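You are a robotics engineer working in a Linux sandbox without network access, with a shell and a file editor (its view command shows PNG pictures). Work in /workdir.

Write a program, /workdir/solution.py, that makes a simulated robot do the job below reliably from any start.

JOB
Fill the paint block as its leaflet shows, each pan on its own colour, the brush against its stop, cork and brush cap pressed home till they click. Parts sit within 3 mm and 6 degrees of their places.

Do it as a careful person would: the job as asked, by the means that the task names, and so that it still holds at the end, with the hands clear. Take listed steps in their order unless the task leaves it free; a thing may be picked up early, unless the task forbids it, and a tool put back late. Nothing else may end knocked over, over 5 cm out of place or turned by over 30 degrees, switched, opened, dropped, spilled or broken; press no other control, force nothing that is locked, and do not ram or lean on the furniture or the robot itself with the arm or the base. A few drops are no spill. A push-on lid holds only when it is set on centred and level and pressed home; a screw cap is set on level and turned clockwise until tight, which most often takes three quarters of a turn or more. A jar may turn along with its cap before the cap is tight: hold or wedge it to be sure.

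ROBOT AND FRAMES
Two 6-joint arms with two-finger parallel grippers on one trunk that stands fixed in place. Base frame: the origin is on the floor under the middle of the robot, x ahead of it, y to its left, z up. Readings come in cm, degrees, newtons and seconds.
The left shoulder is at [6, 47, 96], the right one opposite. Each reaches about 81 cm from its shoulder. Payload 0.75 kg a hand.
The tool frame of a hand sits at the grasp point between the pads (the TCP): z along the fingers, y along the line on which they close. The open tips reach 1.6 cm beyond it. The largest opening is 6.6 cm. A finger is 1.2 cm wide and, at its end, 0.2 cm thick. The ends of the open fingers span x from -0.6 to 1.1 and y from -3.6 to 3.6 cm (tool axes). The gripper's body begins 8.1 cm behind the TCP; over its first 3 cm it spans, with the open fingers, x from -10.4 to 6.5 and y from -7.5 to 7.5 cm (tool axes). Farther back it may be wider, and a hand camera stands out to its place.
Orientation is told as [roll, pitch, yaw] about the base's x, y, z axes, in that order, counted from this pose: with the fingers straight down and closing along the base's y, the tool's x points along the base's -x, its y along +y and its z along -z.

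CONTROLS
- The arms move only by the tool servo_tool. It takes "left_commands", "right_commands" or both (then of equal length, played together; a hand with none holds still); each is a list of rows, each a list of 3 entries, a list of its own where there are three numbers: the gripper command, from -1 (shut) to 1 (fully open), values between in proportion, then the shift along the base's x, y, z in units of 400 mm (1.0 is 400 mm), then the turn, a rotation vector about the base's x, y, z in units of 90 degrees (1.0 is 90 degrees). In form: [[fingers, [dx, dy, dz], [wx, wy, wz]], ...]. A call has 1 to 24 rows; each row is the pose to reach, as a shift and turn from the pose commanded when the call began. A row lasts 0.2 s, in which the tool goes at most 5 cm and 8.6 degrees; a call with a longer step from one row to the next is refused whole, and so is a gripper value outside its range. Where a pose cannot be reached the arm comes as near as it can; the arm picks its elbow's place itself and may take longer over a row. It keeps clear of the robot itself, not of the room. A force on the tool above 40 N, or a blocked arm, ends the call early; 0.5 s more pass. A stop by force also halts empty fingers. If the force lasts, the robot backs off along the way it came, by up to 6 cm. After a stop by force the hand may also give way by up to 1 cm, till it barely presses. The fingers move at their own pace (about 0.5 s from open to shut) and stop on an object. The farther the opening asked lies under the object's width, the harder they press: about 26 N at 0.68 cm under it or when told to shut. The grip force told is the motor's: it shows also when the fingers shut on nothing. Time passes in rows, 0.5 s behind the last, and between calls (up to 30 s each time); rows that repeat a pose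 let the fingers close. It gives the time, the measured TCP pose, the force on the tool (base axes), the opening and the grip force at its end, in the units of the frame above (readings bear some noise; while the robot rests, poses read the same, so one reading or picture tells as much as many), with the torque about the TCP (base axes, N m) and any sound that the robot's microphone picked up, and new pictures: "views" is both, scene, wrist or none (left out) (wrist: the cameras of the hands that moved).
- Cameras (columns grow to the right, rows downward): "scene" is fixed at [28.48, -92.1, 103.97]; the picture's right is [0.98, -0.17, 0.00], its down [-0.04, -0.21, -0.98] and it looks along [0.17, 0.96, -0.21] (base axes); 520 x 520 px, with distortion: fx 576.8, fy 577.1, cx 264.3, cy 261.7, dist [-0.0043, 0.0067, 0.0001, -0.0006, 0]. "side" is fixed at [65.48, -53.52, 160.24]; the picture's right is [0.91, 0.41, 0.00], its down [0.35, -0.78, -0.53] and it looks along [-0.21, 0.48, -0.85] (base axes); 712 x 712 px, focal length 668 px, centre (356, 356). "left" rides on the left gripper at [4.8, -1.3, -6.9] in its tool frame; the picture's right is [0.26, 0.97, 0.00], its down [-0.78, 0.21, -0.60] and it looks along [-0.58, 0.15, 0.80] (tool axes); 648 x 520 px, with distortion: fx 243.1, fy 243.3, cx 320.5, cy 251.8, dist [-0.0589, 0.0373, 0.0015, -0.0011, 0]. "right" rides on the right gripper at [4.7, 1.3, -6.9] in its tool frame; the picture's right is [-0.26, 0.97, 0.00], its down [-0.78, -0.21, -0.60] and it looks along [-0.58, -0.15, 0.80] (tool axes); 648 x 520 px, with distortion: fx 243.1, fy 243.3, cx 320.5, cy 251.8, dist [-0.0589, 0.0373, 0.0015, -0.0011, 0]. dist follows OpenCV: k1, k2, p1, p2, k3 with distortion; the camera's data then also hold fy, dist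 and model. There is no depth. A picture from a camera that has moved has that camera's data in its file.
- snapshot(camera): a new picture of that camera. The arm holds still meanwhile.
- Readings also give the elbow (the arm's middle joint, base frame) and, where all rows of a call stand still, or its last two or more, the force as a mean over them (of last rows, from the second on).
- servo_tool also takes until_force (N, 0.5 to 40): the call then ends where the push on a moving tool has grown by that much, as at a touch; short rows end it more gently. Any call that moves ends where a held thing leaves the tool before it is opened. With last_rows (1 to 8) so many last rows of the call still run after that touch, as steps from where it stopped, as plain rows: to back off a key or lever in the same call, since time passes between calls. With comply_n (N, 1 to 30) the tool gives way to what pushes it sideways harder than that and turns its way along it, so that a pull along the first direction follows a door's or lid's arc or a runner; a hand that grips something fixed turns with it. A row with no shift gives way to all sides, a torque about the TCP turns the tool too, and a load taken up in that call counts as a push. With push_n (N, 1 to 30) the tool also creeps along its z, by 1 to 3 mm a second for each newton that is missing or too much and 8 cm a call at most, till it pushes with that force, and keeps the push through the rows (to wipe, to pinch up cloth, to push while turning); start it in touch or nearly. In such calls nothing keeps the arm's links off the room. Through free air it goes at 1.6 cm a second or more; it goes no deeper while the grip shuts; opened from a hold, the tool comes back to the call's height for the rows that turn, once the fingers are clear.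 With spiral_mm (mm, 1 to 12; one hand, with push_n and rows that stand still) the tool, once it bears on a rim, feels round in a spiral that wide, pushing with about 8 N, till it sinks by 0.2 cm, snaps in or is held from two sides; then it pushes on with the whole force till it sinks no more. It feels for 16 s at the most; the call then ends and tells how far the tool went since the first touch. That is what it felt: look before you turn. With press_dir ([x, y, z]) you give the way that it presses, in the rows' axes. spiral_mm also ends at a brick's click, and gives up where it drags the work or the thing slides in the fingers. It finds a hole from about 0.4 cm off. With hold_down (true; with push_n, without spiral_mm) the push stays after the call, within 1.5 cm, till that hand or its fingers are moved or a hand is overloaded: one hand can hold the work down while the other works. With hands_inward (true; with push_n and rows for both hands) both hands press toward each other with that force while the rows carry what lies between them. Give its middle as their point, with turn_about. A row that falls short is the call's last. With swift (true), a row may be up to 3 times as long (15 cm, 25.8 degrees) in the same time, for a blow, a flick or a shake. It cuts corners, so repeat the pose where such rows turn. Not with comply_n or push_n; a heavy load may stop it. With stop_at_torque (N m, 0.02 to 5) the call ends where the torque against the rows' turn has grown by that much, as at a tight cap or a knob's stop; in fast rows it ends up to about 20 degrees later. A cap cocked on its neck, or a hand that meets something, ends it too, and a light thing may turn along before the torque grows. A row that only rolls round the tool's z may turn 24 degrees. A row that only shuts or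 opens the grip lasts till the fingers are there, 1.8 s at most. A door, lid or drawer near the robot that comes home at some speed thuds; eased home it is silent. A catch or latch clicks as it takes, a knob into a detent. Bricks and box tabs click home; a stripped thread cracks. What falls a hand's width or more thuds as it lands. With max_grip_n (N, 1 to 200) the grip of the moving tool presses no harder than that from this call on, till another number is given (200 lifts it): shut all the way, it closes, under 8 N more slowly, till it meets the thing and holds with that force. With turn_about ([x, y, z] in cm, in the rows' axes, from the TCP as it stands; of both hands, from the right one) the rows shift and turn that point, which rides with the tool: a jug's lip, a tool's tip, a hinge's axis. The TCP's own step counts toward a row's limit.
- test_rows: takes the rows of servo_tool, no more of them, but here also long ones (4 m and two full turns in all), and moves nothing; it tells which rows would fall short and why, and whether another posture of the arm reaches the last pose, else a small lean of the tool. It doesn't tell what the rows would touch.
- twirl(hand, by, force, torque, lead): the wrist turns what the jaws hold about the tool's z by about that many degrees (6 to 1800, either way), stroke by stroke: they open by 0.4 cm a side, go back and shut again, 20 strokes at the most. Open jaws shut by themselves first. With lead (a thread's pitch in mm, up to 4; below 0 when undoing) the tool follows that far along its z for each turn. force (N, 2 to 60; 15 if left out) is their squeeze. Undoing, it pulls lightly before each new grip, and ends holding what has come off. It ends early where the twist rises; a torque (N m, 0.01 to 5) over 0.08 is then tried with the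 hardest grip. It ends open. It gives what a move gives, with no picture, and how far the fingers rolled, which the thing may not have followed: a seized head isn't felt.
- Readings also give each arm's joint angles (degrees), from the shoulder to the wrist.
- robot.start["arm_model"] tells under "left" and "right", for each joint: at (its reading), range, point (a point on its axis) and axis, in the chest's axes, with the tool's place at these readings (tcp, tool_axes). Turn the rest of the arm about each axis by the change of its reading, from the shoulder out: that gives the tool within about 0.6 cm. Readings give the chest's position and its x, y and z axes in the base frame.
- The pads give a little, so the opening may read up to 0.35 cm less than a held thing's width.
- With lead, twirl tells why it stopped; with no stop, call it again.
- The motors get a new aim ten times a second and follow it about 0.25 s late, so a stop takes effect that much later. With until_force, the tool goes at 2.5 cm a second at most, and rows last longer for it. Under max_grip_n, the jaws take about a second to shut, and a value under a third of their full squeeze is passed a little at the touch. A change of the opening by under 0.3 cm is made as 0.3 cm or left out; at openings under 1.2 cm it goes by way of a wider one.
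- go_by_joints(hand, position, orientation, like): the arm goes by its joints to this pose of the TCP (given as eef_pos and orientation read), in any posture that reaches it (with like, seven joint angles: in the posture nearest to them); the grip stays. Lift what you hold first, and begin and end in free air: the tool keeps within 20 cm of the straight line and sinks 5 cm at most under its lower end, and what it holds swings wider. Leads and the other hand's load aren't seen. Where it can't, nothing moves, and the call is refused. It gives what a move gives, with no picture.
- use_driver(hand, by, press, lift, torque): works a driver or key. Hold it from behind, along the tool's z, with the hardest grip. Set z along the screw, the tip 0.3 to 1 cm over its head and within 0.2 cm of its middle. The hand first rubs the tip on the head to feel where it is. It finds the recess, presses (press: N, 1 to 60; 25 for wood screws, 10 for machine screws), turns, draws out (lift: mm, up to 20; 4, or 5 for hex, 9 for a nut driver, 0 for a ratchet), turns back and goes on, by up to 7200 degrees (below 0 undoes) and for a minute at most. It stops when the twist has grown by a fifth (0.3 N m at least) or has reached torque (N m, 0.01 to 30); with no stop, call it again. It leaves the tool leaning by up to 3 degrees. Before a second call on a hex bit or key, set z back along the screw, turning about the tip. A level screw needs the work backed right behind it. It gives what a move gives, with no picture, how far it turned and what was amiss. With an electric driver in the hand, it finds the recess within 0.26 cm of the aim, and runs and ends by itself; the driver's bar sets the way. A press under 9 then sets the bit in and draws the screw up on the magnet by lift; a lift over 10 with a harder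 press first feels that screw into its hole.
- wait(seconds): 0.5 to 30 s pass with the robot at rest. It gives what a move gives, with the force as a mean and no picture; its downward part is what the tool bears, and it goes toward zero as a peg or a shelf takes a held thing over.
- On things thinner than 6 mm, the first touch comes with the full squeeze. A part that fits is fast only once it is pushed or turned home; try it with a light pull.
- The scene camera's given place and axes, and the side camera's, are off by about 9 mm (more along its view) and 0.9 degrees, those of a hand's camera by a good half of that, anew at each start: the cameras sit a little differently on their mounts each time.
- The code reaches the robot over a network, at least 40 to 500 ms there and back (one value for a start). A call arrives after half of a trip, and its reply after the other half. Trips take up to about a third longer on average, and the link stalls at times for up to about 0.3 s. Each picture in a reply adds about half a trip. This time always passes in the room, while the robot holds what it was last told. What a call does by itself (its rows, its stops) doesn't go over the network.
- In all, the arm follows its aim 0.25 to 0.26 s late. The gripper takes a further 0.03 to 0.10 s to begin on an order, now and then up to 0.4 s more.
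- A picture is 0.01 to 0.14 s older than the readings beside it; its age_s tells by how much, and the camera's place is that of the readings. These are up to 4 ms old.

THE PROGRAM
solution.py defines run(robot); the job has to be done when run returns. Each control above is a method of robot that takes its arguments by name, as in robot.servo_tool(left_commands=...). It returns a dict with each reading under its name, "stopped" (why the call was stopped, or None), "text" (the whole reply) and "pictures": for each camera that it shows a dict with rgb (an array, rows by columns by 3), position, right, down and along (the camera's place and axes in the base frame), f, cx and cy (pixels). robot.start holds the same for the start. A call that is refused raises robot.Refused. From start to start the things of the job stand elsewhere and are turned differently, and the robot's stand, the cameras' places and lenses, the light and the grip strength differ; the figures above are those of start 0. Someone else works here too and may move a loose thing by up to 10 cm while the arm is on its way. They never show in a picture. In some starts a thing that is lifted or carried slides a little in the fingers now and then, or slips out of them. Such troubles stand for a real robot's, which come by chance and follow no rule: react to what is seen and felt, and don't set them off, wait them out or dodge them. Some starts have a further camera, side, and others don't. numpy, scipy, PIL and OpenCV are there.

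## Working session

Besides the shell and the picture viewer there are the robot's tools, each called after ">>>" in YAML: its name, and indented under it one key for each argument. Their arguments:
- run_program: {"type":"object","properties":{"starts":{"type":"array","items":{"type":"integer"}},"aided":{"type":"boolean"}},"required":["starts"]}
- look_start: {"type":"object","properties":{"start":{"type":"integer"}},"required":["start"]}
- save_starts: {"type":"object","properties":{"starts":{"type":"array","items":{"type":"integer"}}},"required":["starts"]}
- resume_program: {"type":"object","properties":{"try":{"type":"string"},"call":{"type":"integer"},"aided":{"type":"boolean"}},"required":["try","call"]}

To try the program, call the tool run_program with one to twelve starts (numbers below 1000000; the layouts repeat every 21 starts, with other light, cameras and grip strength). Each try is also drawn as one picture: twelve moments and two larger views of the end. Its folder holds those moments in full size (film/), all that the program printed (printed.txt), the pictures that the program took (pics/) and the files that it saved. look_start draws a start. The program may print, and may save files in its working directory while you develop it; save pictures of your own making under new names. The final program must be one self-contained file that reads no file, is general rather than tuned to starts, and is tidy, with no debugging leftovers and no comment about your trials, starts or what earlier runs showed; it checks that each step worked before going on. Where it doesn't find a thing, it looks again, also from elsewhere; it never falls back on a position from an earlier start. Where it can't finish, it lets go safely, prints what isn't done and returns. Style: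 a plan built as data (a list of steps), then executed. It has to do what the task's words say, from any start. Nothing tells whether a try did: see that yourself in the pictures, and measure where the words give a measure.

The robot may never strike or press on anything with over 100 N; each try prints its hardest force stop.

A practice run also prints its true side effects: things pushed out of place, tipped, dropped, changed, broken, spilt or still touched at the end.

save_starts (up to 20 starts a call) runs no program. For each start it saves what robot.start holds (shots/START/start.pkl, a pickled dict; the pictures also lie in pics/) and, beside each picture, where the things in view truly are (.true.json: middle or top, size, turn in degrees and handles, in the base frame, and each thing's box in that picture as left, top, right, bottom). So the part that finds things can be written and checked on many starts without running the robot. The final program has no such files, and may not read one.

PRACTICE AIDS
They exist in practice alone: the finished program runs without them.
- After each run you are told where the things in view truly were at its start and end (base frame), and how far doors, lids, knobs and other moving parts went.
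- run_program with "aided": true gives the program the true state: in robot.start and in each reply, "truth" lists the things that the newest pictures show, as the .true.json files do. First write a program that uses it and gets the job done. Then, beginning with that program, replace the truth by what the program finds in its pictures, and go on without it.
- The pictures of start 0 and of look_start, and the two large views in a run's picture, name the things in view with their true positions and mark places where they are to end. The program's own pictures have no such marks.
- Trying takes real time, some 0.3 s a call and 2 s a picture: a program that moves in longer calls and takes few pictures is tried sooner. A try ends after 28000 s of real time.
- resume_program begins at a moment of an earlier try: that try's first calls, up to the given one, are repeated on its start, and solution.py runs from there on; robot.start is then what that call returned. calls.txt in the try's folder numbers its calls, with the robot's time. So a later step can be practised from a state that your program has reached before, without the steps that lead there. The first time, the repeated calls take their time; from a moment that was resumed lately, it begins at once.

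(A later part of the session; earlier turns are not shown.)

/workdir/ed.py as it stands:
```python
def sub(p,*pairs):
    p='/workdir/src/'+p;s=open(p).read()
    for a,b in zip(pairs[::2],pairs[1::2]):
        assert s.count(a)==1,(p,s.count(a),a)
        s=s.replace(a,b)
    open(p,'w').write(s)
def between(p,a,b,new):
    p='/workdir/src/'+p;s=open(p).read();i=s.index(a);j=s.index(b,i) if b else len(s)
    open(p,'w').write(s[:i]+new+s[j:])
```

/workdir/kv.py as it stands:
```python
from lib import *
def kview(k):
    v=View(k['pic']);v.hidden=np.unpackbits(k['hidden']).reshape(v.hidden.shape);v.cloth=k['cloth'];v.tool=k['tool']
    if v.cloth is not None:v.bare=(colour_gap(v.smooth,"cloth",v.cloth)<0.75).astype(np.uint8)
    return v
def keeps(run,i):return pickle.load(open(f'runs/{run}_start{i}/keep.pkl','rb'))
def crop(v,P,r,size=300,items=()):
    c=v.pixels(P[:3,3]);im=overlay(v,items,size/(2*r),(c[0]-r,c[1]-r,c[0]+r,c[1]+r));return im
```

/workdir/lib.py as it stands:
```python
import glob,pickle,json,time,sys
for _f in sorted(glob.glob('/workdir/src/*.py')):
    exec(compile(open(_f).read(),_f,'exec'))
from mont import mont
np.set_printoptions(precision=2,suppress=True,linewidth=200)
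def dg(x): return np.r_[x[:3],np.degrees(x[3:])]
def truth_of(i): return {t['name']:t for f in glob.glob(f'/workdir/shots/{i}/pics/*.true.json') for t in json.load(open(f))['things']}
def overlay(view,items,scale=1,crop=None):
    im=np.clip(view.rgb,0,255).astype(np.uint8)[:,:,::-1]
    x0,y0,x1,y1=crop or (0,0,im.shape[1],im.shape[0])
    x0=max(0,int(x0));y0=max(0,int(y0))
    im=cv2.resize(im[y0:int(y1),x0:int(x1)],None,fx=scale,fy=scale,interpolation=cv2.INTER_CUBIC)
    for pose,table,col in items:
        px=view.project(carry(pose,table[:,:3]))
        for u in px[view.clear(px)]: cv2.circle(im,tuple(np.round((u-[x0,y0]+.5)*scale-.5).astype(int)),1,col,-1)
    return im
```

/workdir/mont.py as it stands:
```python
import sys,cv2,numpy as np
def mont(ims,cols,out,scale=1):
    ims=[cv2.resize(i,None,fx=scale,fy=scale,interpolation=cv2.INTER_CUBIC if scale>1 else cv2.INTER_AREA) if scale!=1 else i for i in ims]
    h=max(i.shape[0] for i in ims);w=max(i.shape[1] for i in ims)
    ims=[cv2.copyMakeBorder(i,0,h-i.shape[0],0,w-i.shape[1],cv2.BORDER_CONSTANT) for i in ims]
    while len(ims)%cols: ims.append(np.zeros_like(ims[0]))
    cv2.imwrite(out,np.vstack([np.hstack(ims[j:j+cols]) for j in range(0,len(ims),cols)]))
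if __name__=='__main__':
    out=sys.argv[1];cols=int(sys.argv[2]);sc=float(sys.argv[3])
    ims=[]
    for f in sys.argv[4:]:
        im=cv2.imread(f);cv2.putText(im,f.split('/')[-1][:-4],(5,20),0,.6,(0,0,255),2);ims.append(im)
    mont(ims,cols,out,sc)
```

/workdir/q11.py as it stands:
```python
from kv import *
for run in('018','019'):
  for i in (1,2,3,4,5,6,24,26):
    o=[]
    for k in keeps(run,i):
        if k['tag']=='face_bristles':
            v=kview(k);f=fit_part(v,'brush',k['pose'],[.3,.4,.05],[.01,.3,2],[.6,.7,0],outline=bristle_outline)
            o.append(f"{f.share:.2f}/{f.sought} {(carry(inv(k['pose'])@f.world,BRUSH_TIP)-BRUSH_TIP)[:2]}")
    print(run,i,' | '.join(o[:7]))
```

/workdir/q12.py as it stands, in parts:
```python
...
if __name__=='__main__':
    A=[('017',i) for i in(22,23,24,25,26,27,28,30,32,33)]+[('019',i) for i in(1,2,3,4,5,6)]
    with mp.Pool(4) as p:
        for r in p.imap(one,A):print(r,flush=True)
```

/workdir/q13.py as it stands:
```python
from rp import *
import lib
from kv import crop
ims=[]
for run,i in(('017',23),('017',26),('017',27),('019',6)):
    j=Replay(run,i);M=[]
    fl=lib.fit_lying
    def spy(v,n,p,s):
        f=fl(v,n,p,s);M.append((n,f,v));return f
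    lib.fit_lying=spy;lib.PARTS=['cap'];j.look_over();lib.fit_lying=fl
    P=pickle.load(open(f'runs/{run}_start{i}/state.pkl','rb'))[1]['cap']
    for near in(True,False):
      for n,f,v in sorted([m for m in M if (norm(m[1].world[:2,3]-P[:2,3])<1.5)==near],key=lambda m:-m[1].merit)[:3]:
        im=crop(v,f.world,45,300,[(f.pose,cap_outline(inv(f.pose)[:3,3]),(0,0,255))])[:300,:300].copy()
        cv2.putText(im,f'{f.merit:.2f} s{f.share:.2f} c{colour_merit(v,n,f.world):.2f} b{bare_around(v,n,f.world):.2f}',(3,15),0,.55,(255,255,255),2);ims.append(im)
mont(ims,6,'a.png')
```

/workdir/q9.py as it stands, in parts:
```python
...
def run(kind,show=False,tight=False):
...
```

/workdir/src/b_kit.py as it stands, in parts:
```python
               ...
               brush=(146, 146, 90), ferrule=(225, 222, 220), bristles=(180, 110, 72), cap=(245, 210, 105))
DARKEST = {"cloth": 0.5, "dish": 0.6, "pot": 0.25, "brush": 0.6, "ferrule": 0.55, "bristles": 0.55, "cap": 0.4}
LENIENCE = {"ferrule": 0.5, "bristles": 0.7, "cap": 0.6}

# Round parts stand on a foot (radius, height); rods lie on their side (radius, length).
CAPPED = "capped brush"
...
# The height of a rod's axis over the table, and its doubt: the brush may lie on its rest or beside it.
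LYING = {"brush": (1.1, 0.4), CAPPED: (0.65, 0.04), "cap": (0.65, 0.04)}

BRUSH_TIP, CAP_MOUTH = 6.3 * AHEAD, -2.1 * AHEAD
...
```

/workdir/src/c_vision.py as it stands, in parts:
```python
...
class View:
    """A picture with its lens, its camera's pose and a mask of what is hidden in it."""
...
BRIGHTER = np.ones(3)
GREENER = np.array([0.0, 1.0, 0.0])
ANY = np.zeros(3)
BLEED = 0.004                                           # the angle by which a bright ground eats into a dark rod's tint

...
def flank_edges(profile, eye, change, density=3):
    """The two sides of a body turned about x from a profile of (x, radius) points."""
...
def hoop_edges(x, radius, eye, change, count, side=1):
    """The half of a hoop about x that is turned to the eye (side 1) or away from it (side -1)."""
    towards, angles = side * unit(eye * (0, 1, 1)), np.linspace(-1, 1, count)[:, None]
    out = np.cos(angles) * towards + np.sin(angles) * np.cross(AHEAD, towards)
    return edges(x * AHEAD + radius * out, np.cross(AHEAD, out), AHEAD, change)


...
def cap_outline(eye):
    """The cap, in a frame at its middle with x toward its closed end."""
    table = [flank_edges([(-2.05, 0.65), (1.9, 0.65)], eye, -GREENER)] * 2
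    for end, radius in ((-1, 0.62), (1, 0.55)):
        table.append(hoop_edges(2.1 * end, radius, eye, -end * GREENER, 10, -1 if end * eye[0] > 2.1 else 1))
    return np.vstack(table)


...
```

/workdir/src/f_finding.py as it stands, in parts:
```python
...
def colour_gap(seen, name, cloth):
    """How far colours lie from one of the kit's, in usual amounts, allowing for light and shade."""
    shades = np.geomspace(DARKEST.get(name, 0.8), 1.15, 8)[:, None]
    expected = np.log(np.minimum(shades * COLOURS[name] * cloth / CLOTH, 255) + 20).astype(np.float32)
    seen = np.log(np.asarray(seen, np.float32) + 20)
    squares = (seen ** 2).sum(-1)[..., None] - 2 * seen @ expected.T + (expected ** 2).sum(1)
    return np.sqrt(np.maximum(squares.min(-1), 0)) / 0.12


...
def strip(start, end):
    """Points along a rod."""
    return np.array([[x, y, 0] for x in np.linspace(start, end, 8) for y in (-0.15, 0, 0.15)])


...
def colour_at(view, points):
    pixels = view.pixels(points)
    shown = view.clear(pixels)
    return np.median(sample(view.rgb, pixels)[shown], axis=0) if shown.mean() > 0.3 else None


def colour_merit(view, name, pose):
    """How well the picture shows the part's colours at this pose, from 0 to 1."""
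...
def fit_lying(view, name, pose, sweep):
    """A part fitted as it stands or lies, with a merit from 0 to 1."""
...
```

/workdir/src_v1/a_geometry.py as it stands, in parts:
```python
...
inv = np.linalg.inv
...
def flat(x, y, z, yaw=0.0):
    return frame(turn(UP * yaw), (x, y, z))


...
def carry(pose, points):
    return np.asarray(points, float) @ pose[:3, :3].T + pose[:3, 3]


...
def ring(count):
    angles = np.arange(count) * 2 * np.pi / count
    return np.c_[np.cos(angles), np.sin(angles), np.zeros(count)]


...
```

View /workdir/a.png

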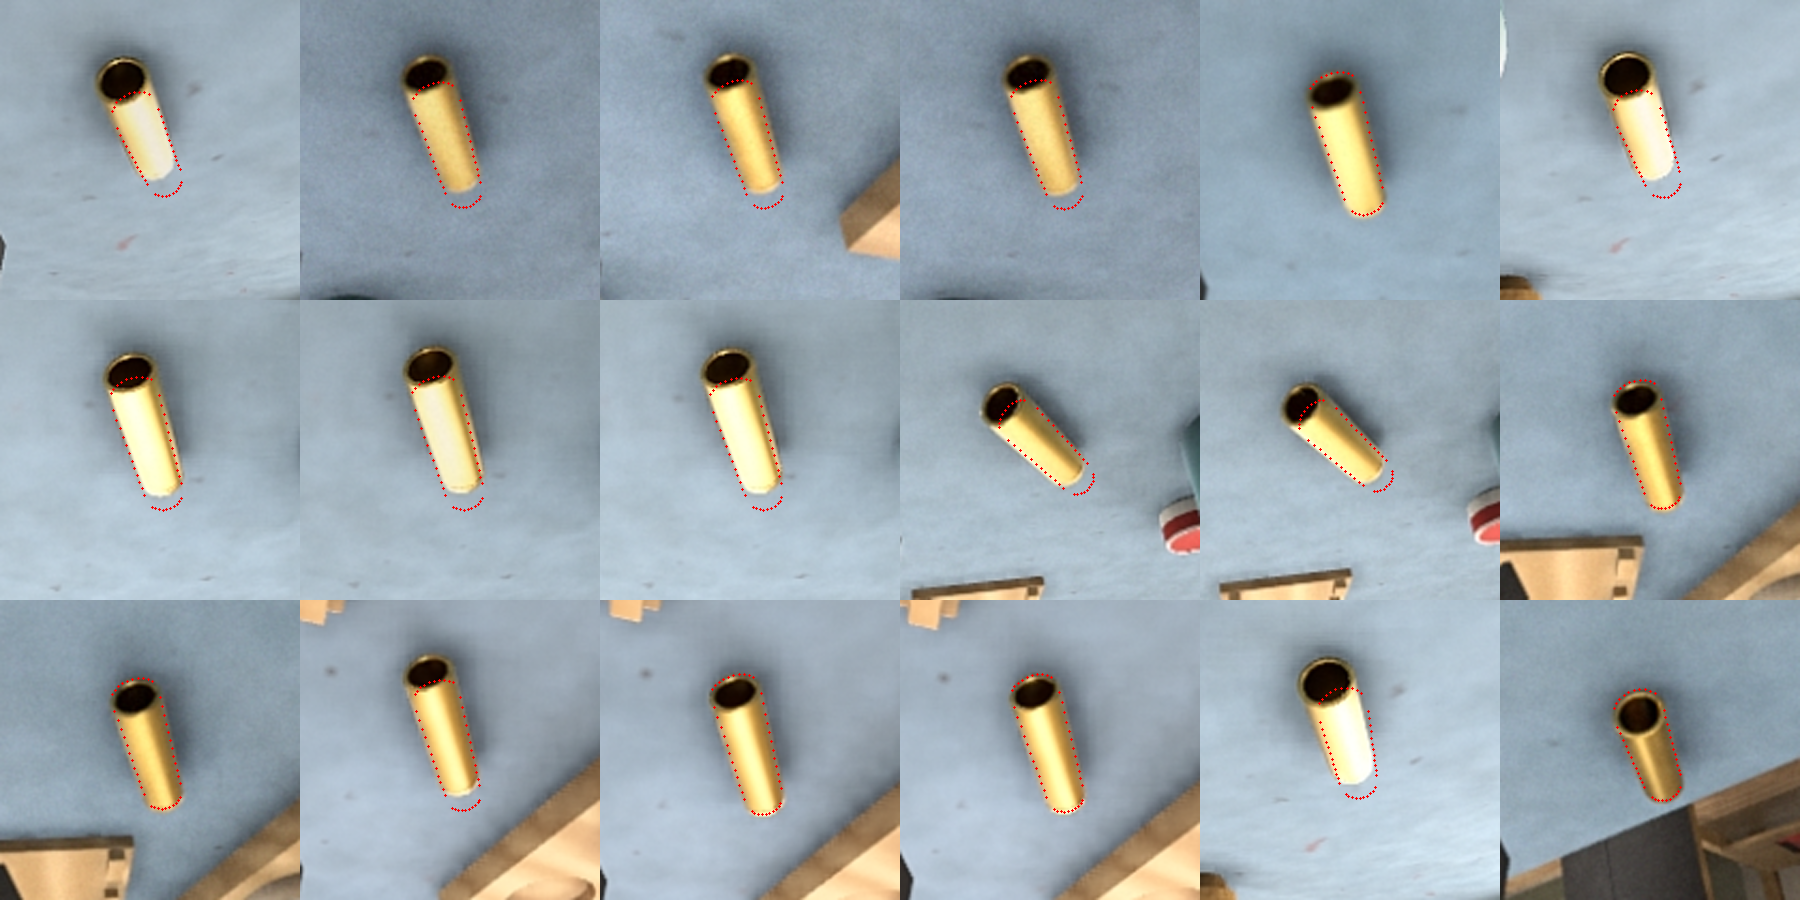

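```bash
cd /workdir && cat > q15.py <<'E'
from q9 import *
MK=[k for d in sorted(glob.glob('runs/01[789]_start*')) for k in keeps(d[5:8],int(d.split('start')[1])) if k['tag']=='mouth' and k['pose'][2,3]<75]
def mk(ch,raw=False):
    ch=np.array(ch,float)
    def cap_outline(eye):
        table = [flank_edges([(-2.05, 0.65), (1.9, 0.65)], eye, -ch)] * 2
        for end, radius in ((-1, 0.62), (1, 0.55)):
            table.append(hoop_edges(2.1 * end, radius, eye, -end * ch, 10, -1 if end * eye[0] > 2.1 else 1))
        return np.vstack(table)
    lib.cap_outline=cap_outline
def lying():
    o=[]
    for k in MK:
        v=kview(k);P=k['pose'];f=fit_lying(v,'cap',P@flat(.3,.2,0,.03),1.2);Q=f.world
        face=colour_at(v,carry(Q,0.25*ring(8)[:,[2,0,1]]+CAP_MOUTH));side=colour_at(v,carry(Q,strip(-1.5,1.5)))
        o.append([*(inv(P)@Q)[:2,3],f.share,f.merit,face.sum()/side.sum(),k['result']])
    o=np.array(o);print('lying med',np.median(o,0)[:4],'sd',o.std(0)[:4],'min',o.min(0)[2:4],'mouth max',o[o[:,5]==1,4].max().round(2),'closed min',o[o[:,5]==0,4].min().round(2))
if __name__=='__main__':
  for ch in((0,1,-.3),(0,1,-.6),(0,1,-1),(.3,1,-1)):
    print(ch);mk(ch);lying()
    for kind in('thread','feel cap'):run(kind,tight=True)
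  mk((.5,.3,-1));lib.BLEED=0;View.tints=lambda s:s;print('raw');lying()
  for kind in('thread','feel cap'):run(kind,tight=True)
E
python q15.py
```

```text
(0, 1, -0.3)
lying med [-0.06  0.01  0.97  0.78] sd [0.08 0.03 0.1  0.24] min [0.55 0.13] mouth max 0.15 closed min 0.37
thread             10 med [-0.08  0.02 -0.01  0.13 -0.8   0.03 -0.02  0.93  1.  ] sd [0.09 0.02 0.08 0.62 0.67 0.04 0.07 0.03 0.01] min [0.88 0.98]
feel cap           134 med [ 0.    0.01  0.    1.84 -0.46  0.03  0.07  1.    1.  ] sd [0.07 0.02 0.05 1.3  0.63 0.04 0.08 0.03 0.02] min [0.85 0.85]
(0, 1, -0.6)
lying med [-0.06  0.01  0.97  0.78] sd [0.08 0.03 0.1  0.24] min [0.54 0.11] mouth max 0.15 closed min 0.36
thread             10 med [-0.09  0.02  0.02  0.52 -0.74  0.04  0.02  0.93  1.  ] sd [0.09 0.02 0.07 0.67 0.64 0.04 0.06 0.04 0.01] min [0.87 0.96]
feel cap           134 med [-0.    0.01  0.01  2.   -0.5   0.03  0.08  1.    1.  ] sd [0.07 0.02 0.05 1.4  0.61 0.04 0.08 0.02 0.01] min [0.89 0.92]
(0, 1, -1)
lying med [-0.07  0.01  0.96  0.77] sd [0.09 0.03 0.1  0.23] min [0.53 0.15] mouth max 0.14 closed min 0.36
thread             10 med [-0.09  0.03  0.04  0.63 -0.85  0.06  0.06  0.92  1.  ] sd [0.09 0.02 0.07 0.67 0.59 0.04 0.07 0.03 0.02] min [0.88 0.94]
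feel cap           134 med [-0.    0.01  0.02  2.05 -0.5   0.03  0.1   1.    1.  ] sd [0.07 0.02 0.05 1.4  0.62 0.04 0.08 0.02 0.  ] min [0.87 0.96]
(0.3, 1, -1)
lying med [-0.06  0.01  0.94  0.73] sd [0.22 0.09 0.13 0.24] min [0.41 0.12] mouth max 0.14 closed min 0.36
thread             10 med [-0.1   0.02  0.03  0.16 -0.85  0.05  0.02  0.92  1.  ] sd [0.09 0.02 0.08 0.72 0.57 0.04 0.08 0.06 0.06] min [0.75 0.79]
feel cap           134 med [-0.01  0.01  0.03  2.11 -0.53  0.03  0.11  1.    1.  ] sd [0.07 0.02 0.05 1.45 0.61 0.04 0.08 0.03 0.01] min [0.85 0.96]
raw
lying med [-0.02  0.01  0.71  0.58] sd [0.08 0.02 0.12 0.16] min [0.41 0.09] mouth max 0.15 closed min 0.38
thread             10 med [-0.09 -0.03 -0.31 -0.6  -0.57 -0.01 -0.34  0.66  0.67] sd [0.09 0.02 0.14 0.58 0.61 0.04 0.14 0.12 0.13] min [0.41 0.44]
feel cap           134 med [-0.01 -0.01 -0.03 -0.96 -0.09 -0.01 -0.1   0.65  0.74] sd [0.13 0.02 0.16 1.57 0.63 0.03 0.18 0.19 0.19] min [0.27 0.38]
```

```bash
cd /workdir && grep -E "sight cap|mouth|LOST|recog" runs/019_start24/dev.txt runs/017_start24/dev.txt | cut -c1-200; cat > q16.py <<'E'
from q15 import *
for k in MK:
    v=kview(k);P=k['pose'];c=colour_at(v,carry(P,strip(-1.5,1.5)));m=colour_merit(v,'cap',P)
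    if m<.7:print(c,v.cloth,round(m,2))
for b in(.003,.004):
  for ch in((0,1,0),(0,1,-.15),(0,1,-.3)):
    lib.BLEED=b;lib.GREENER=np.array(ch,float);print(b,ch)
    for kind in('brush',CAPPED,'feel brush','feel cap','feel capped brush'):run(kind,tight=True)
E
python q16.py
```

```text
runs/019_start24/dev.txt:[83]    sight cap 0.99 0.30 [ 56.66 -16.72  74.65] [ 0.05  0.11  0.03 -0.04 -0.05  0.76]
runs/019_start24/dev.txt:[83]    LOST cap
runs/019_start24/dev.txt:[83]    recognise; still lost []
runs/019_start24/dev.txt:[85]    LOST cap
runs/019_start24/dev.txt:[85]    recognise; still lost ['cap']
runs/019_start24/dev.txt:[87]    recognise; still lost []
runs/019_start24/dev.txt:[88]    sight cap 1.00 0.30 [ 56.67 -16.7   74.65] [0.04 0.1  0.01 0.13 0.17 0.52]
runs/019_start24/dev.txt:[88]    LOST cap
runs/019_start24/dev.txt:[88]    recognise; still lost ['cap']
runs/019_start24/dev.txt:[90]    recognise; still lost []
runs/019_start24/dev.txt:[91]    sight cap 0.99 0.31 [ 56.64 -16.7   74.65] [-0.02  0.15  0.02  0.01  0.02  0.08]
runs/019_start24/dev.txt:[91]    mouth True [15.68  5.58  0.05] [254.9  254.84 219.5 ] [ 56.64 -16.7   74.65] -35.13516384957434
runs/019_start24/dev.txt:[92]    sight cap 0.65 0.63 [ 56.74 -16.79  74.62] [ 0.1  -0.09 -0.03  0.01  0.01  0.24]
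runs/019_start24/dev.txt:[98]    faced tip [1.48 0.31 0.02] mouth [2.08 0.45 0.11]
runs/017_start24/dev.txt:[221]    sight cap 0.99 0.31 [ 56.66 -16.91  74.64] [-0.22 -0.15 -0.   -0.04 -0.05  0.08]
runs/017_start24/dev.txt:[221]    mouth True [17.82  6.93  0.48] [238.18 231.12 194.77] [ 56.66 -16.91  74.64] -35.42153759468444
runs/017_start24/dev.txt:[222]    sight cap 0.71 0.69 [ 56.79 -17.    74.63] [ 0.13 -0.09 -0.01 -0.08 -0.11 -0.07]
runs/017_start24/dev.txt:[252]    sight cap 0.37 0.17 [34.27  5.74 74.65] [ 1.3   0.24 -3.67 -9.85 -4.07 -2.43]
runs/017_start24/dev.txt:[252]    LOST cap
runs/017_start24/dev.txt:[252]    recognise; still lost ['cap']
runs/017_start24/dev.txt:[252] TROUBLE the cap has moved ['act', 'cap_brush', 'find_mouth']
runs/017_start24/dev.txt:[256]    recognise; still lost ['cap']
runs/017_start24/dev.txt:[260]    recognise; still lost ['cap']
runs/017_start24/dev.txt:[265]    recognise; still lost []
runs/017_start24/dev.txt:[267]    sight cap 0.46 0.32 [ 50.4  -47.86  74.66] [-0.07 -0.15  0.01  0.24 -0.   -0.17]
runs/017_start24/dev.txt:[267]    mouth False [107.16  86.06  64.49] [249.18 208.96 107.92] [ 50.4  -47.86  74.66] 93.42992835999438
runs/017_start24/dev.txt:[270]    sight cap 0.52 0.47 [ 50.35 -47.81  74.64] [-0.05  0.05 -0.02  0.34  0.02  0.86]
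runs/017_start24/dev.txt:[270]    mouth False [208.66 172.34  85.29] [154.45 122.94  54.08] [ 50.35 -47.81  74.64] -85.71000550848744
[238.18 231.12 194.77] [162.14 177.48 187.66] 0.31
[254.93 247.52 162.1 ] [151.53 173.3  188.32] 0.6
[255.   250.52 160.41] [154.01 176.07 191.33] 0.65
[254.87 247.99 204.31] [173.86 190.06 200.7 ] 0.34
[255.   254.72 210.66] [178.33 195.39 207.02] 0.34
[249.28 241.71 198.35] [165.95 182.08 192.81] 0.33
[255.   254.66 210.11] [177.18 194.33 205.74] 0.34
[253.08 239.89 159.58] [165.58 182.96 193.53] 0.69
[248.62 243.85 174.18] [153.14 178.98 201.65] 0.61
[223.27 218.9  146.29] [134.39 157.71 178.26] 0.69
[225.35 220.38 147.66] [136.23 159.85 180.5 ] 0.69
[233.09 227.78 152.77] [140.46 164.88 186.31] 0.69
[255.   252.23 176.29] [184.98 199.73 214.11] 0.69
[255.   248.59 169.52] [176.63 190.54 204.04] 0.67
[255.   251.23 173.26] [178.28 192.45 206.15] 0.65
[255.   253.52 175.99] [180.43 194.82 208.39] 0.65
[254.9  254.84 219.5 ] [184.39 201.2  212.22] 0.32
[217.21 213.38 153.22] [132.32 154.78 174.57] 0.58
[255.   251.95 175.95] [185.99 200.66 215.13] 0.7
0.003 (0, 1, 0)
brush              44 med [-0.11  0.04  0.1   0.21  0.31  0.03  0.1   0.84  0.97] sd [0.08 0.09 0.06 0.86 0.52 0.09 0.06 0.08 0.07] min [0.71 0.73]
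capped brush       11 med [-0.04  0.03 -0.04  2.1  -0.04  0.02  0.02  0.89  0.97] sd [0.29 0.04 0.1  0.77 0.36 0.03 0.09 0.08 0.08] min [0.71 0.79]
feel brush         43 med [ 0.01 -0.01  0.02  0.47  0.18 -0.02  0.04  0.71  0.84] sd [0.06 0.02 0.07 0.51 0.38 0.03 0.07 0.08 0.08] min [0.56 0.6 ]
feel cap           134 med [ 0.02 -0.   -0.1  -0.18 -0.01  0.01 -0.12  0.91  0.96] sd [0.07 0.02 0.06 1.2  0.73 0.04 0.08 0.12 0.1 ] min [0.53 0.65]
feel capped brush  7 med [ 0.36  0.05  0.04 -0.85 -0.21  0.03  0.03  0.62  0.68] sd [0.29 0.02 0.1  1.66 0.33 0.02 0.11 0.05 0.07] min [0.54 0.6 ]
0.003 (0, 1, -0.15)
brush              44 med [-0.12  0.03  0.06  0.21  0.37  0.01  0.07  0.81  0.99] sd [0.08 0.09 0.1  0.87 0.68 0.1  0.08 0.09 0.09] min [0.69 0.72]
capped brush       11 med [-0.01  0.02 -0.06  1.64  0.02  0.01 -0.    0.87  0.99] sd [0.27 0.04 0.13 1.1  0.43 0.04 0.1  0.08 0.09] min [0.74 0.78]
feel brush         43 med [ 0.   -0.03  0.01  0.46  0.33 -0.04  0.03  0.69  0.85] sd [0.06 0.03 0.08 0.56 0.39 0.04 0.07 0.08 0.09] min [0.57 0.69]
feel cap           134 med [ 0.01  0.   -0.05  0.28 -0.23  0.01 -0.06  1.    1.  ] sd [0.07 0.02 0.05 1.19 0.68 0.04 0.07 0.04 0.03] min [0.84 0.84]
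feel capped brush  7 med [ 0.18  0.03  0.03 -1.3  -0.36  0.05  0.04  0.65  0.71] sd [0.15 0.03 0.1  1.51 0.49 0.04 0.12 0.04 0.06] min [0.6  0.69]
0.003 (0, 1, -0.3)
brush              44 med [-0.12  0.04  0.04  0.12  0.31  0.02  0.04  0.76  0.93] sd [0.09 0.09 0.15 1.14 0.79 0.09 0.11 0.09 0.09] min [0.62 0.74]
capped brush       11 med [ 0.02  0.03 -0.02  0.66 -0.21  0.03 -0.01  0.85  0.97] sd [0.28 0.04 0.18 0.62 0.31 0.03 0.16 0.08 0.09] min [0.69 0.77]
feel brush         43 med [-0.01 -0.03  0.01  0.52  0.42 -0.05  0.02  0.69  0.86] sd [0.06 0.03 0.09 0.54 0.4  0.04 0.08 0.08 0.09] min [0.55 0.67]
feel cap           134 med [ 0.    0.   -0.03  0.41 -0.32  0.02 -0.03  1.    1.  ] sd [0.07 0.02 0.05 1.27 0.65 0.04 0.07 0.03 0.02] min [0.87 0.89]
feel capped brush  7 med [ 0.19  0.    0.03 -1.59 -0.34  0.02 -0.03  0.65  0.73] sd [0.14 0.03 0.1  1.02 0.58 0.05 0.11 0.06 0.09] min [0.6  0.64]
0.004 (0, 1, 0)
brush              44 med [-0.09  0.02  0.14  0.03  0.37  0.    0.14  0.89  0.98] sd [0.09 0.09 0.06 0.94 0.53 0.09 0.08 0.09 0.08] min [0.71 0.72]
capped brush       11 med [ 0.    0.01  0.03  1.53 -0.12  0.01  0.11  0.89  0.98] sd [0.29 0.04 0.1  0.69 0.36 0.03 0.08 0.09 0.08] min [0.71 0.76]
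feel brush         43 med [ 0.01 -0.01  0.04  0.56  0.14 -0.02  0.06  0.75  0.85] sd [0.05 0.02 0.07 0.52 0.35 0.02 0.07 0.08 0.08] min [0.59 0.62]
feel cap           134 med [ 0.02  0.   -0.07  0.44 -0.12  0.01 -0.07  0.91  0.96] sd [0.07 0.02 0.06 1.19 0.72 0.04 0.08 0.12 0.1 ] min [0.54 0.61]
feel capped brush  7 med [ 0.32  0.04  0.05 -1.36 -0.15  0.03  0.06  0.61  0.66] sd [0.26 0.02 0.09 1.88 0.36 0.02 0.11 0.07 0.07] min [0.46 0.57]
0.004 (0, 1, -0.15)
brush              44 med [-0.1   0.01  0.11  0.13  0.39 -0.    0.11  0.88  0.98] sd [0.09 0.09 0.07 0.87 0.62 0.09 0.07 0.09 0.09] min [0.74 0.74]
capped brush       11 med [ 0.06  0.01  0.11  0.72 -0.11  0.    0.14  0.86  0.99] sd [0.27 0.04 0.12 0.91 0.38 0.03 0.1  0.08 0.09] min [0.75 0.76]
feel brush         43 med [ 0.01 -0.03  0.03  0.6   0.24 -0.03  0.05  0.74  0.88] sd [0.06 0.02 0.07 0.46 0.39 0.03 0.07 0.09 0.09] min [0.6  0.67]
feel cap           134 med [ 0.01  0.01 -0.02  1.48 -0.39  0.03  0.03  1.    1.  ] sd [0.07 0.02 0.06 1.23 0.66 0.04 0.08 0.04 0.03] min [0.84 0.84]
feel capped brush  7 med [ 0.22  0.02  0.06 -1.63 -0.36  0.05  0.01  0.65  0.72] sd [0.12 0.03 0.11 1.14 0.54 0.04 0.12 0.04 0.07] min [0.64 0.68]
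0.004 (0, 1, -0.3)
brush              44 med [-0.11  0.02  0.07  0.14  0.43  0.    0.07  0.87  0.96] sd [0.08 0.09 0.1  0.92 0.66 0.09 0.09 0.1  0.1 ] min [0.7  0.74]
capped brush       11 med [ 0.06  0.02  0.1   0.24 -0.2   0.02  0.11  0.87  0.98] sd [0.27 0.04 0.16 0.53 0.27 0.03 0.15 0.08 0.1 ] min [0.72 0.77]
feel brush         43 med [ 0.   -0.03  0.02  0.55  0.44 -0.05  0.04  0.76  0.9 ] sd [0.06 0.02 0.08 0.47 0.4  0.03 0.07 0.08 0.09] min [0.59 0.68]
feel cap           134 med [ 0.    0.01  0.    1.84 -0.46  0.03  0.07  1.    1.  ] sd [0.07 0.02 0.05 1.3  0.63 0.04 0.08 0.03 0.02] min [0.85 0.85]
feel capped brush  7 med [ 0.09  0.    0.07 -1.66 -0.24 -0.01  0.09  0.65  0.74] sd [0.1  0.03 0.11 1.55 0.49 0.05 0.13 0.06 0.08] min [0.62 0.7 ]
```

```bash
cd /workdir && python - <<'E'
from ed import *
sub('c_vision.py','GREENER = np.array([0.0, 1.0, 0.0])','GREENER = np.array([0.0, 1.0, -0.15])\nYELLOWER = np.array([0.0, 1.0, -0.35])',
'BLEED = 0.004 ','BLEED = 0.0035',
'(1.9, 0.65)], eye, -GREENER)] * 2','(1.9, 0.65)], eye, -YELLOWER)] * 2','-end * GREENER','-end * YELLOWER')
sub('b_kit.py','''"bristles": 0.55, "cap": 0.4}
''','''"bristles": 0.55, "cap": 0.4}
BRIGHTEST = {"cap": 1.7}
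''')
sub('f_finding.py','np.geomspace(DARKEST.get(name, 0.8), 1.15, 8)','np.geomspace(DARKEST.get(name, 0.8), BRIGHTEST.get(name, 1.15), 10)')
E
cat > q16.py <<'E'
from q15 import *
lying()
for kind in ALL:run(kind,tight=True)
E
python q16.py; python q11.py | head -8; sed -i "s/mp.Pool(4)/mp.Pool(2)/; s/for i in(22,23,24,25,26,27,28,30,32,33)\]+\[('019',i) for i in(1,2,3,4,5,6)\]/for i in(23,24,26,27,28,33)]+[('019',i) for i in(2,6)]/" q12.py; OMP_NUM_THREADS=1 OPENBLAS_NUM_THREADS=1 timeout 500 python q12.py
```

```text
lying med [-0.05  0.01  0.99  0.9 ] sd [0.08 0.03 0.09 0.14] min [0.51 0.13] mouth max 0.15 closed min 0.36
brush              44 med [-0.11  0.02  0.07  0.18  0.34  0.    0.08  0.83  0.98] sd [0.08 0.09 0.09 0.85 0.65 0.09 0.07 0.09 0.09] min [0.73 0.74]
capped brush       11 med [ 0.03  0.02  0.03  0.87 -0.08  0.01  0.07  0.88  0.99] sd [0.28 0.04 0.12 0.95 0.39 0.03 0.1  0.08 0.09] min [0.74 0.76]
thread             10 med [-0.08  0.02 -0.02 -0.34 -0.67  0.03 -0.04  0.93  1.  ] sd [0.09 0.02 0.07 0.68 0.59 0.04 0.07 0.03 0.01] min [0.88 0.98]
mouth              42 med [-0.26  0.03  0.13  1.62 -0.38  0.04  0.19  1.    1.  ] sd [0.3  0.05 0.25 2.32 0.7  0.06 0.33 0.02 0.01] min [0.91 0.94]
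feel brush         43 med [ 0.   -0.02  0.03  0.56  0.3  -0.04  0.04  0.72  0.88] sd [0.06 0.02 0.07 0.5  0.39 0.03 0.07 0.08 0.09] min [0.56 0.64]
feel cap           134 med [ 0.    0.01 -0.01  1.27 -0.4   0.03  0.02  1.    1.  ] sd [0.07 0.02 0.05 1.34 0.63 0.04 0.08 0.03 0.02] min [0.88 0.9 ]
feel capped brush  7 med [ 0.21  0.04  0.04 -1.49 -0.26  0.05 -0.04  0.65  0.71] sd [0.15 0.03 0.11 1.14 0.51 0.04 0.11 0.06 0.07] min [0.6  0.65]
018 1 0.86/44 [0.14 0.09] | 0.95/44 [-0.07 -0.01] | 0.93/44 [-0.05 -0.09] | 0.93/43 [-0.08 -0.02]
018 2 0.93/43 [-0.05  0.12] | 0.98/44 [-0.09  0.02] | 0.93/44 [-0.1  -0.02] | 1.00/44 [-0.13  0.03]
018 3 0.98/44 [-0.05  0.07] | 0.95/44 [-0.09  0.06] | 0.98/44 [-0.1   0.06] | 0.98/44 [-0.11  0.11]
018 4 0.98/44 [0.06 0.2 ] | 1.00/44 [-0.08  0.12] | 0.95/44 [-0.06  0.04] | 0.95/44 [-0.1  -0.01]
018 5 1.00/22 [-0.12  0.16] | 1.00/31 [-0.1   0.13] | 1.00/22 [-0.1  0. ] | 0.95/22 [-0.12  0.16]
018 6 1.00/44 [-0.06  0.19] | 1.00/42 [-0.01  0.17] | 1.00/42 [-0.1  -0.05] | 1.00/44 [-0.05  0.07]
018 24 1.00/35 [-0.12  0.04] | 1.00/38 [-0.18  0.12] | 1.00/40 [-0.18  0.07] | 1.00/42 [-0.1  -0.06]
018 26 1.00/44 [-0.    0.04] | 1.00/44 [0.05 0.27] | 1.00/44 [-0.11  0.02]
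017 23 lost [] | brush d[ 0.1   0.02 -0.08 -0.14] z75.10 near[0.7  0.69 0.61 0.61] far[0.16 0.14] | cap d[-0.12 -0.04  0.01 -0.1 ] z74.64 near[0.78 0.76 0.76 0.75] far[0.39 0.34]
017 24 lost [] | brush d[ 0.09 -0.14 -0.29  0.33] z75.00 near[0.82 0.8  0.61 0.06] far[0.1 0.1] | cap d[-0.08 -0.1   0.    1.63] z74.64 near[0.97 0.96 0.85 0.82] far[0.47 0.4 ]
017 26 lost [] | brush d[ 0.03  0.03 -0.11 -0.52] z75.19 near[0.78 0.78 0.59 0.59] far[0.16 0.16] | cap d[-0.03 -0.12 -0.   -0.22] z74.64 near[1.   1.   1.   0.91] far[0.32 0.32]
017 27 lost [] | brush d[ 0.14  0.26 -0.45  0.62] z75.13 near[0.61 0.6  0.6  0.59] far[0.17 0.17] | cap d[-0.06 -0.21 -0.   -0.94] z74.64 near[0.8  0.68 0.68 0.62] far[0.23 0.22]
017 28 lost [] | brush d[ 0.13 -0.14 -0.59  0.69] z74.92 near[0.71 0.71 0.45 0.44] far[0.19 0.19] | cap d[ 0.03 -0.05 -0.    1.51] z74.64 near[0.96 0.96 0.83 0.76] far[0.29 0.29]
017 33 lost [] | brush d[ 0.03 -0.03 -0.05  0.12] z74.95 near[0.78 0.78 0.74 0.74] far[0.13 0.11] | cap d[ 0.04 -0.1   0.   -0.1 ] z74.62 near[0.84 0.72 0.62 0.62] far[0.4  0.35]
019 2 lost [] | brush d[-0.38 -0.23  0.49 -0.24] z75.00 near[0.64 0.63 0.48 0.47] far[0.2  0.18] | cap d[-0.   -0.16  0.    0.45] z74.64 near[0.89 0.85 0.7  0.69] far[0.34 0.28]
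019 6 lost [] | brush d[ 0.07 -0.21 -0.29  0.09] z75.13 near[0.73 0.72 0.64 0.64] far[0.24 0.18] | cap d[-0.   -0.1   0.   -2.27] z74.64 near[0.81 0.78 0.64 0.62] far[0.5  0.48]
```

```bash
cd /workdir && python - <<'E'
import os;os.chdir('/workdir')
from lib import *
for i in(2,6,23,24,27):
    t=truth_of(i).get('pocket brush');print(i,t and {k:v for k,v in t.items() if k!='box'})
E
sed -i "s/for run,i in((.*/for run,i in(('017',23),('017',24),('017',33),('019',6)):/" q13.py; python q13.py
```

```text
2 {'name': 'pocket brush', 'centre': [45.2, -17.3, 75.2], 'size': [1.3, 1.3, 12.6], 'yaw': 28.0, 'tilt': 90, 'foot_top_z': [74.5, 76.0]}
6 {'name': 'pocket brush', 'centre': [41.1, -23.1, 75.2], 'size': [1.3, 1.3, 12.6], 'yaw': 9.0, 'tilt': 90, 'foot_top_z': [74.5, 76.0]}
23 {'name': 'pocket brush', 'centre': [45.2, -17.3, 75.2], 'size': [1.3, 1.3, 12.6], 'yaw': 28.0, 'tilt': 90, 'foot_top_z': [74.5, 76.0]}
24 {'name': 'pocket brush', 'centre': [42.0, -18.1, 75.2], 'size': [1.3, 1.3, 12.6], 'yaw': 12.0, 'tilt': 90, 'foot_top_z': [74.5, 76.0]}
27 {'name': 'pocket brush', 'centre': [41.0, -23.2, 75.2], 'size': [1.3, 1.3, 12.6], 'yaw': 9.0, 'tilt': 90, 'foot_top_z': [74.5, 76.0]}
```

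View /workdir/a.png

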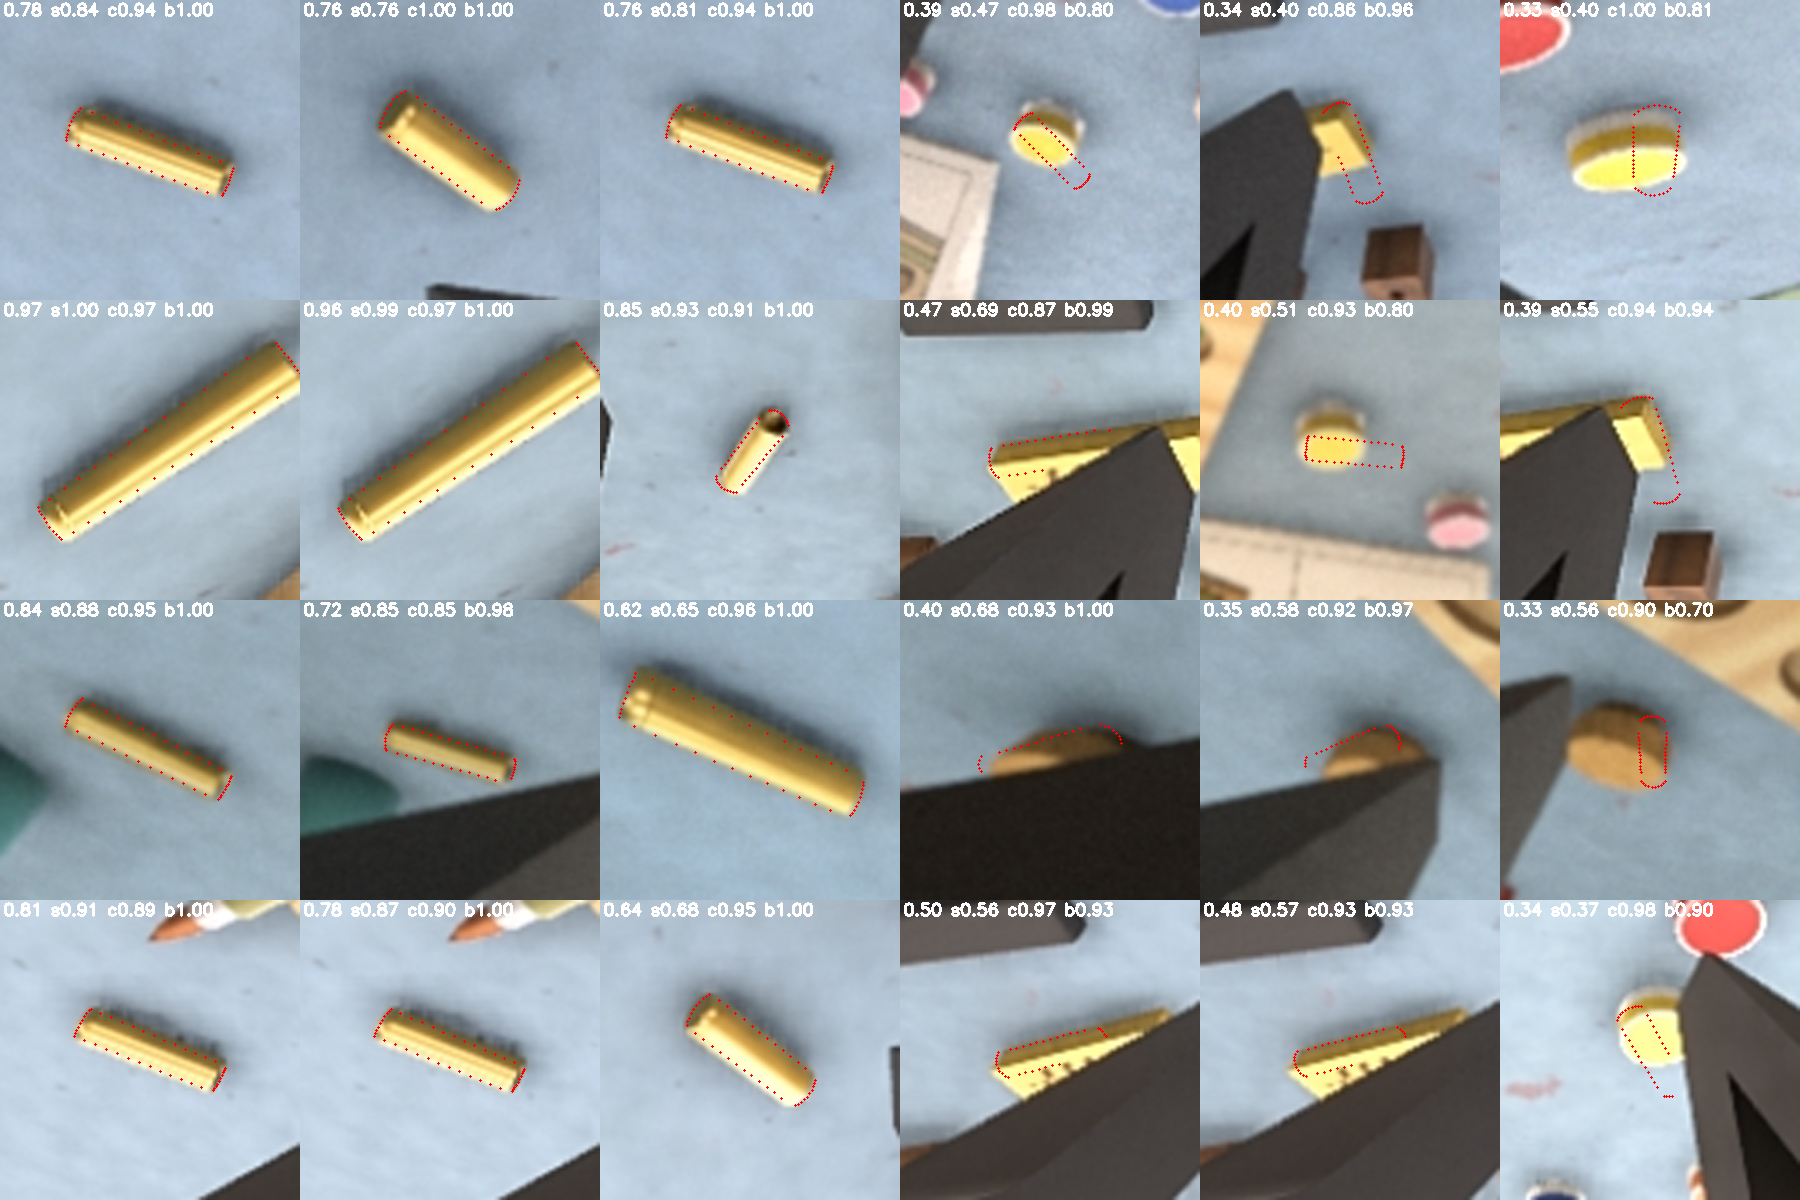

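```bash
cd /workdir && python - <<'E'
from ed import *
sub('b_kit.py','"brush": (1.1, 0.4)','"brush": (1.15, 0.3)')
E
python build.py dev_log.py && python t11.py 0 14 2>&1 | tail -5 | cut -c1-200
```

```text
0 [ 55.  -7. -98.] broL9>(48,20) redR9>(46,-24) greL12>(58,22) DRAGR30(55,-3,-98) DRAGL30(45,2,-98) | redR24 oraL18 yelL9 bluL15 purL9 pinL21 blaL9 broL9 greL9 disR9 potR12 corR12 bruR15 capR0 2s
14 [ 56.  -4. 177.] redL9>(40,20) corR9>(47,-18) greL9>(50,18) DRAGL40(45,4,260) | redL21 oraL15 yelL9 bluL12 purL9 pinL30 blaL12 broL9 greL9 disR9 potR15 corR15 bruR20 capR0 2s
```

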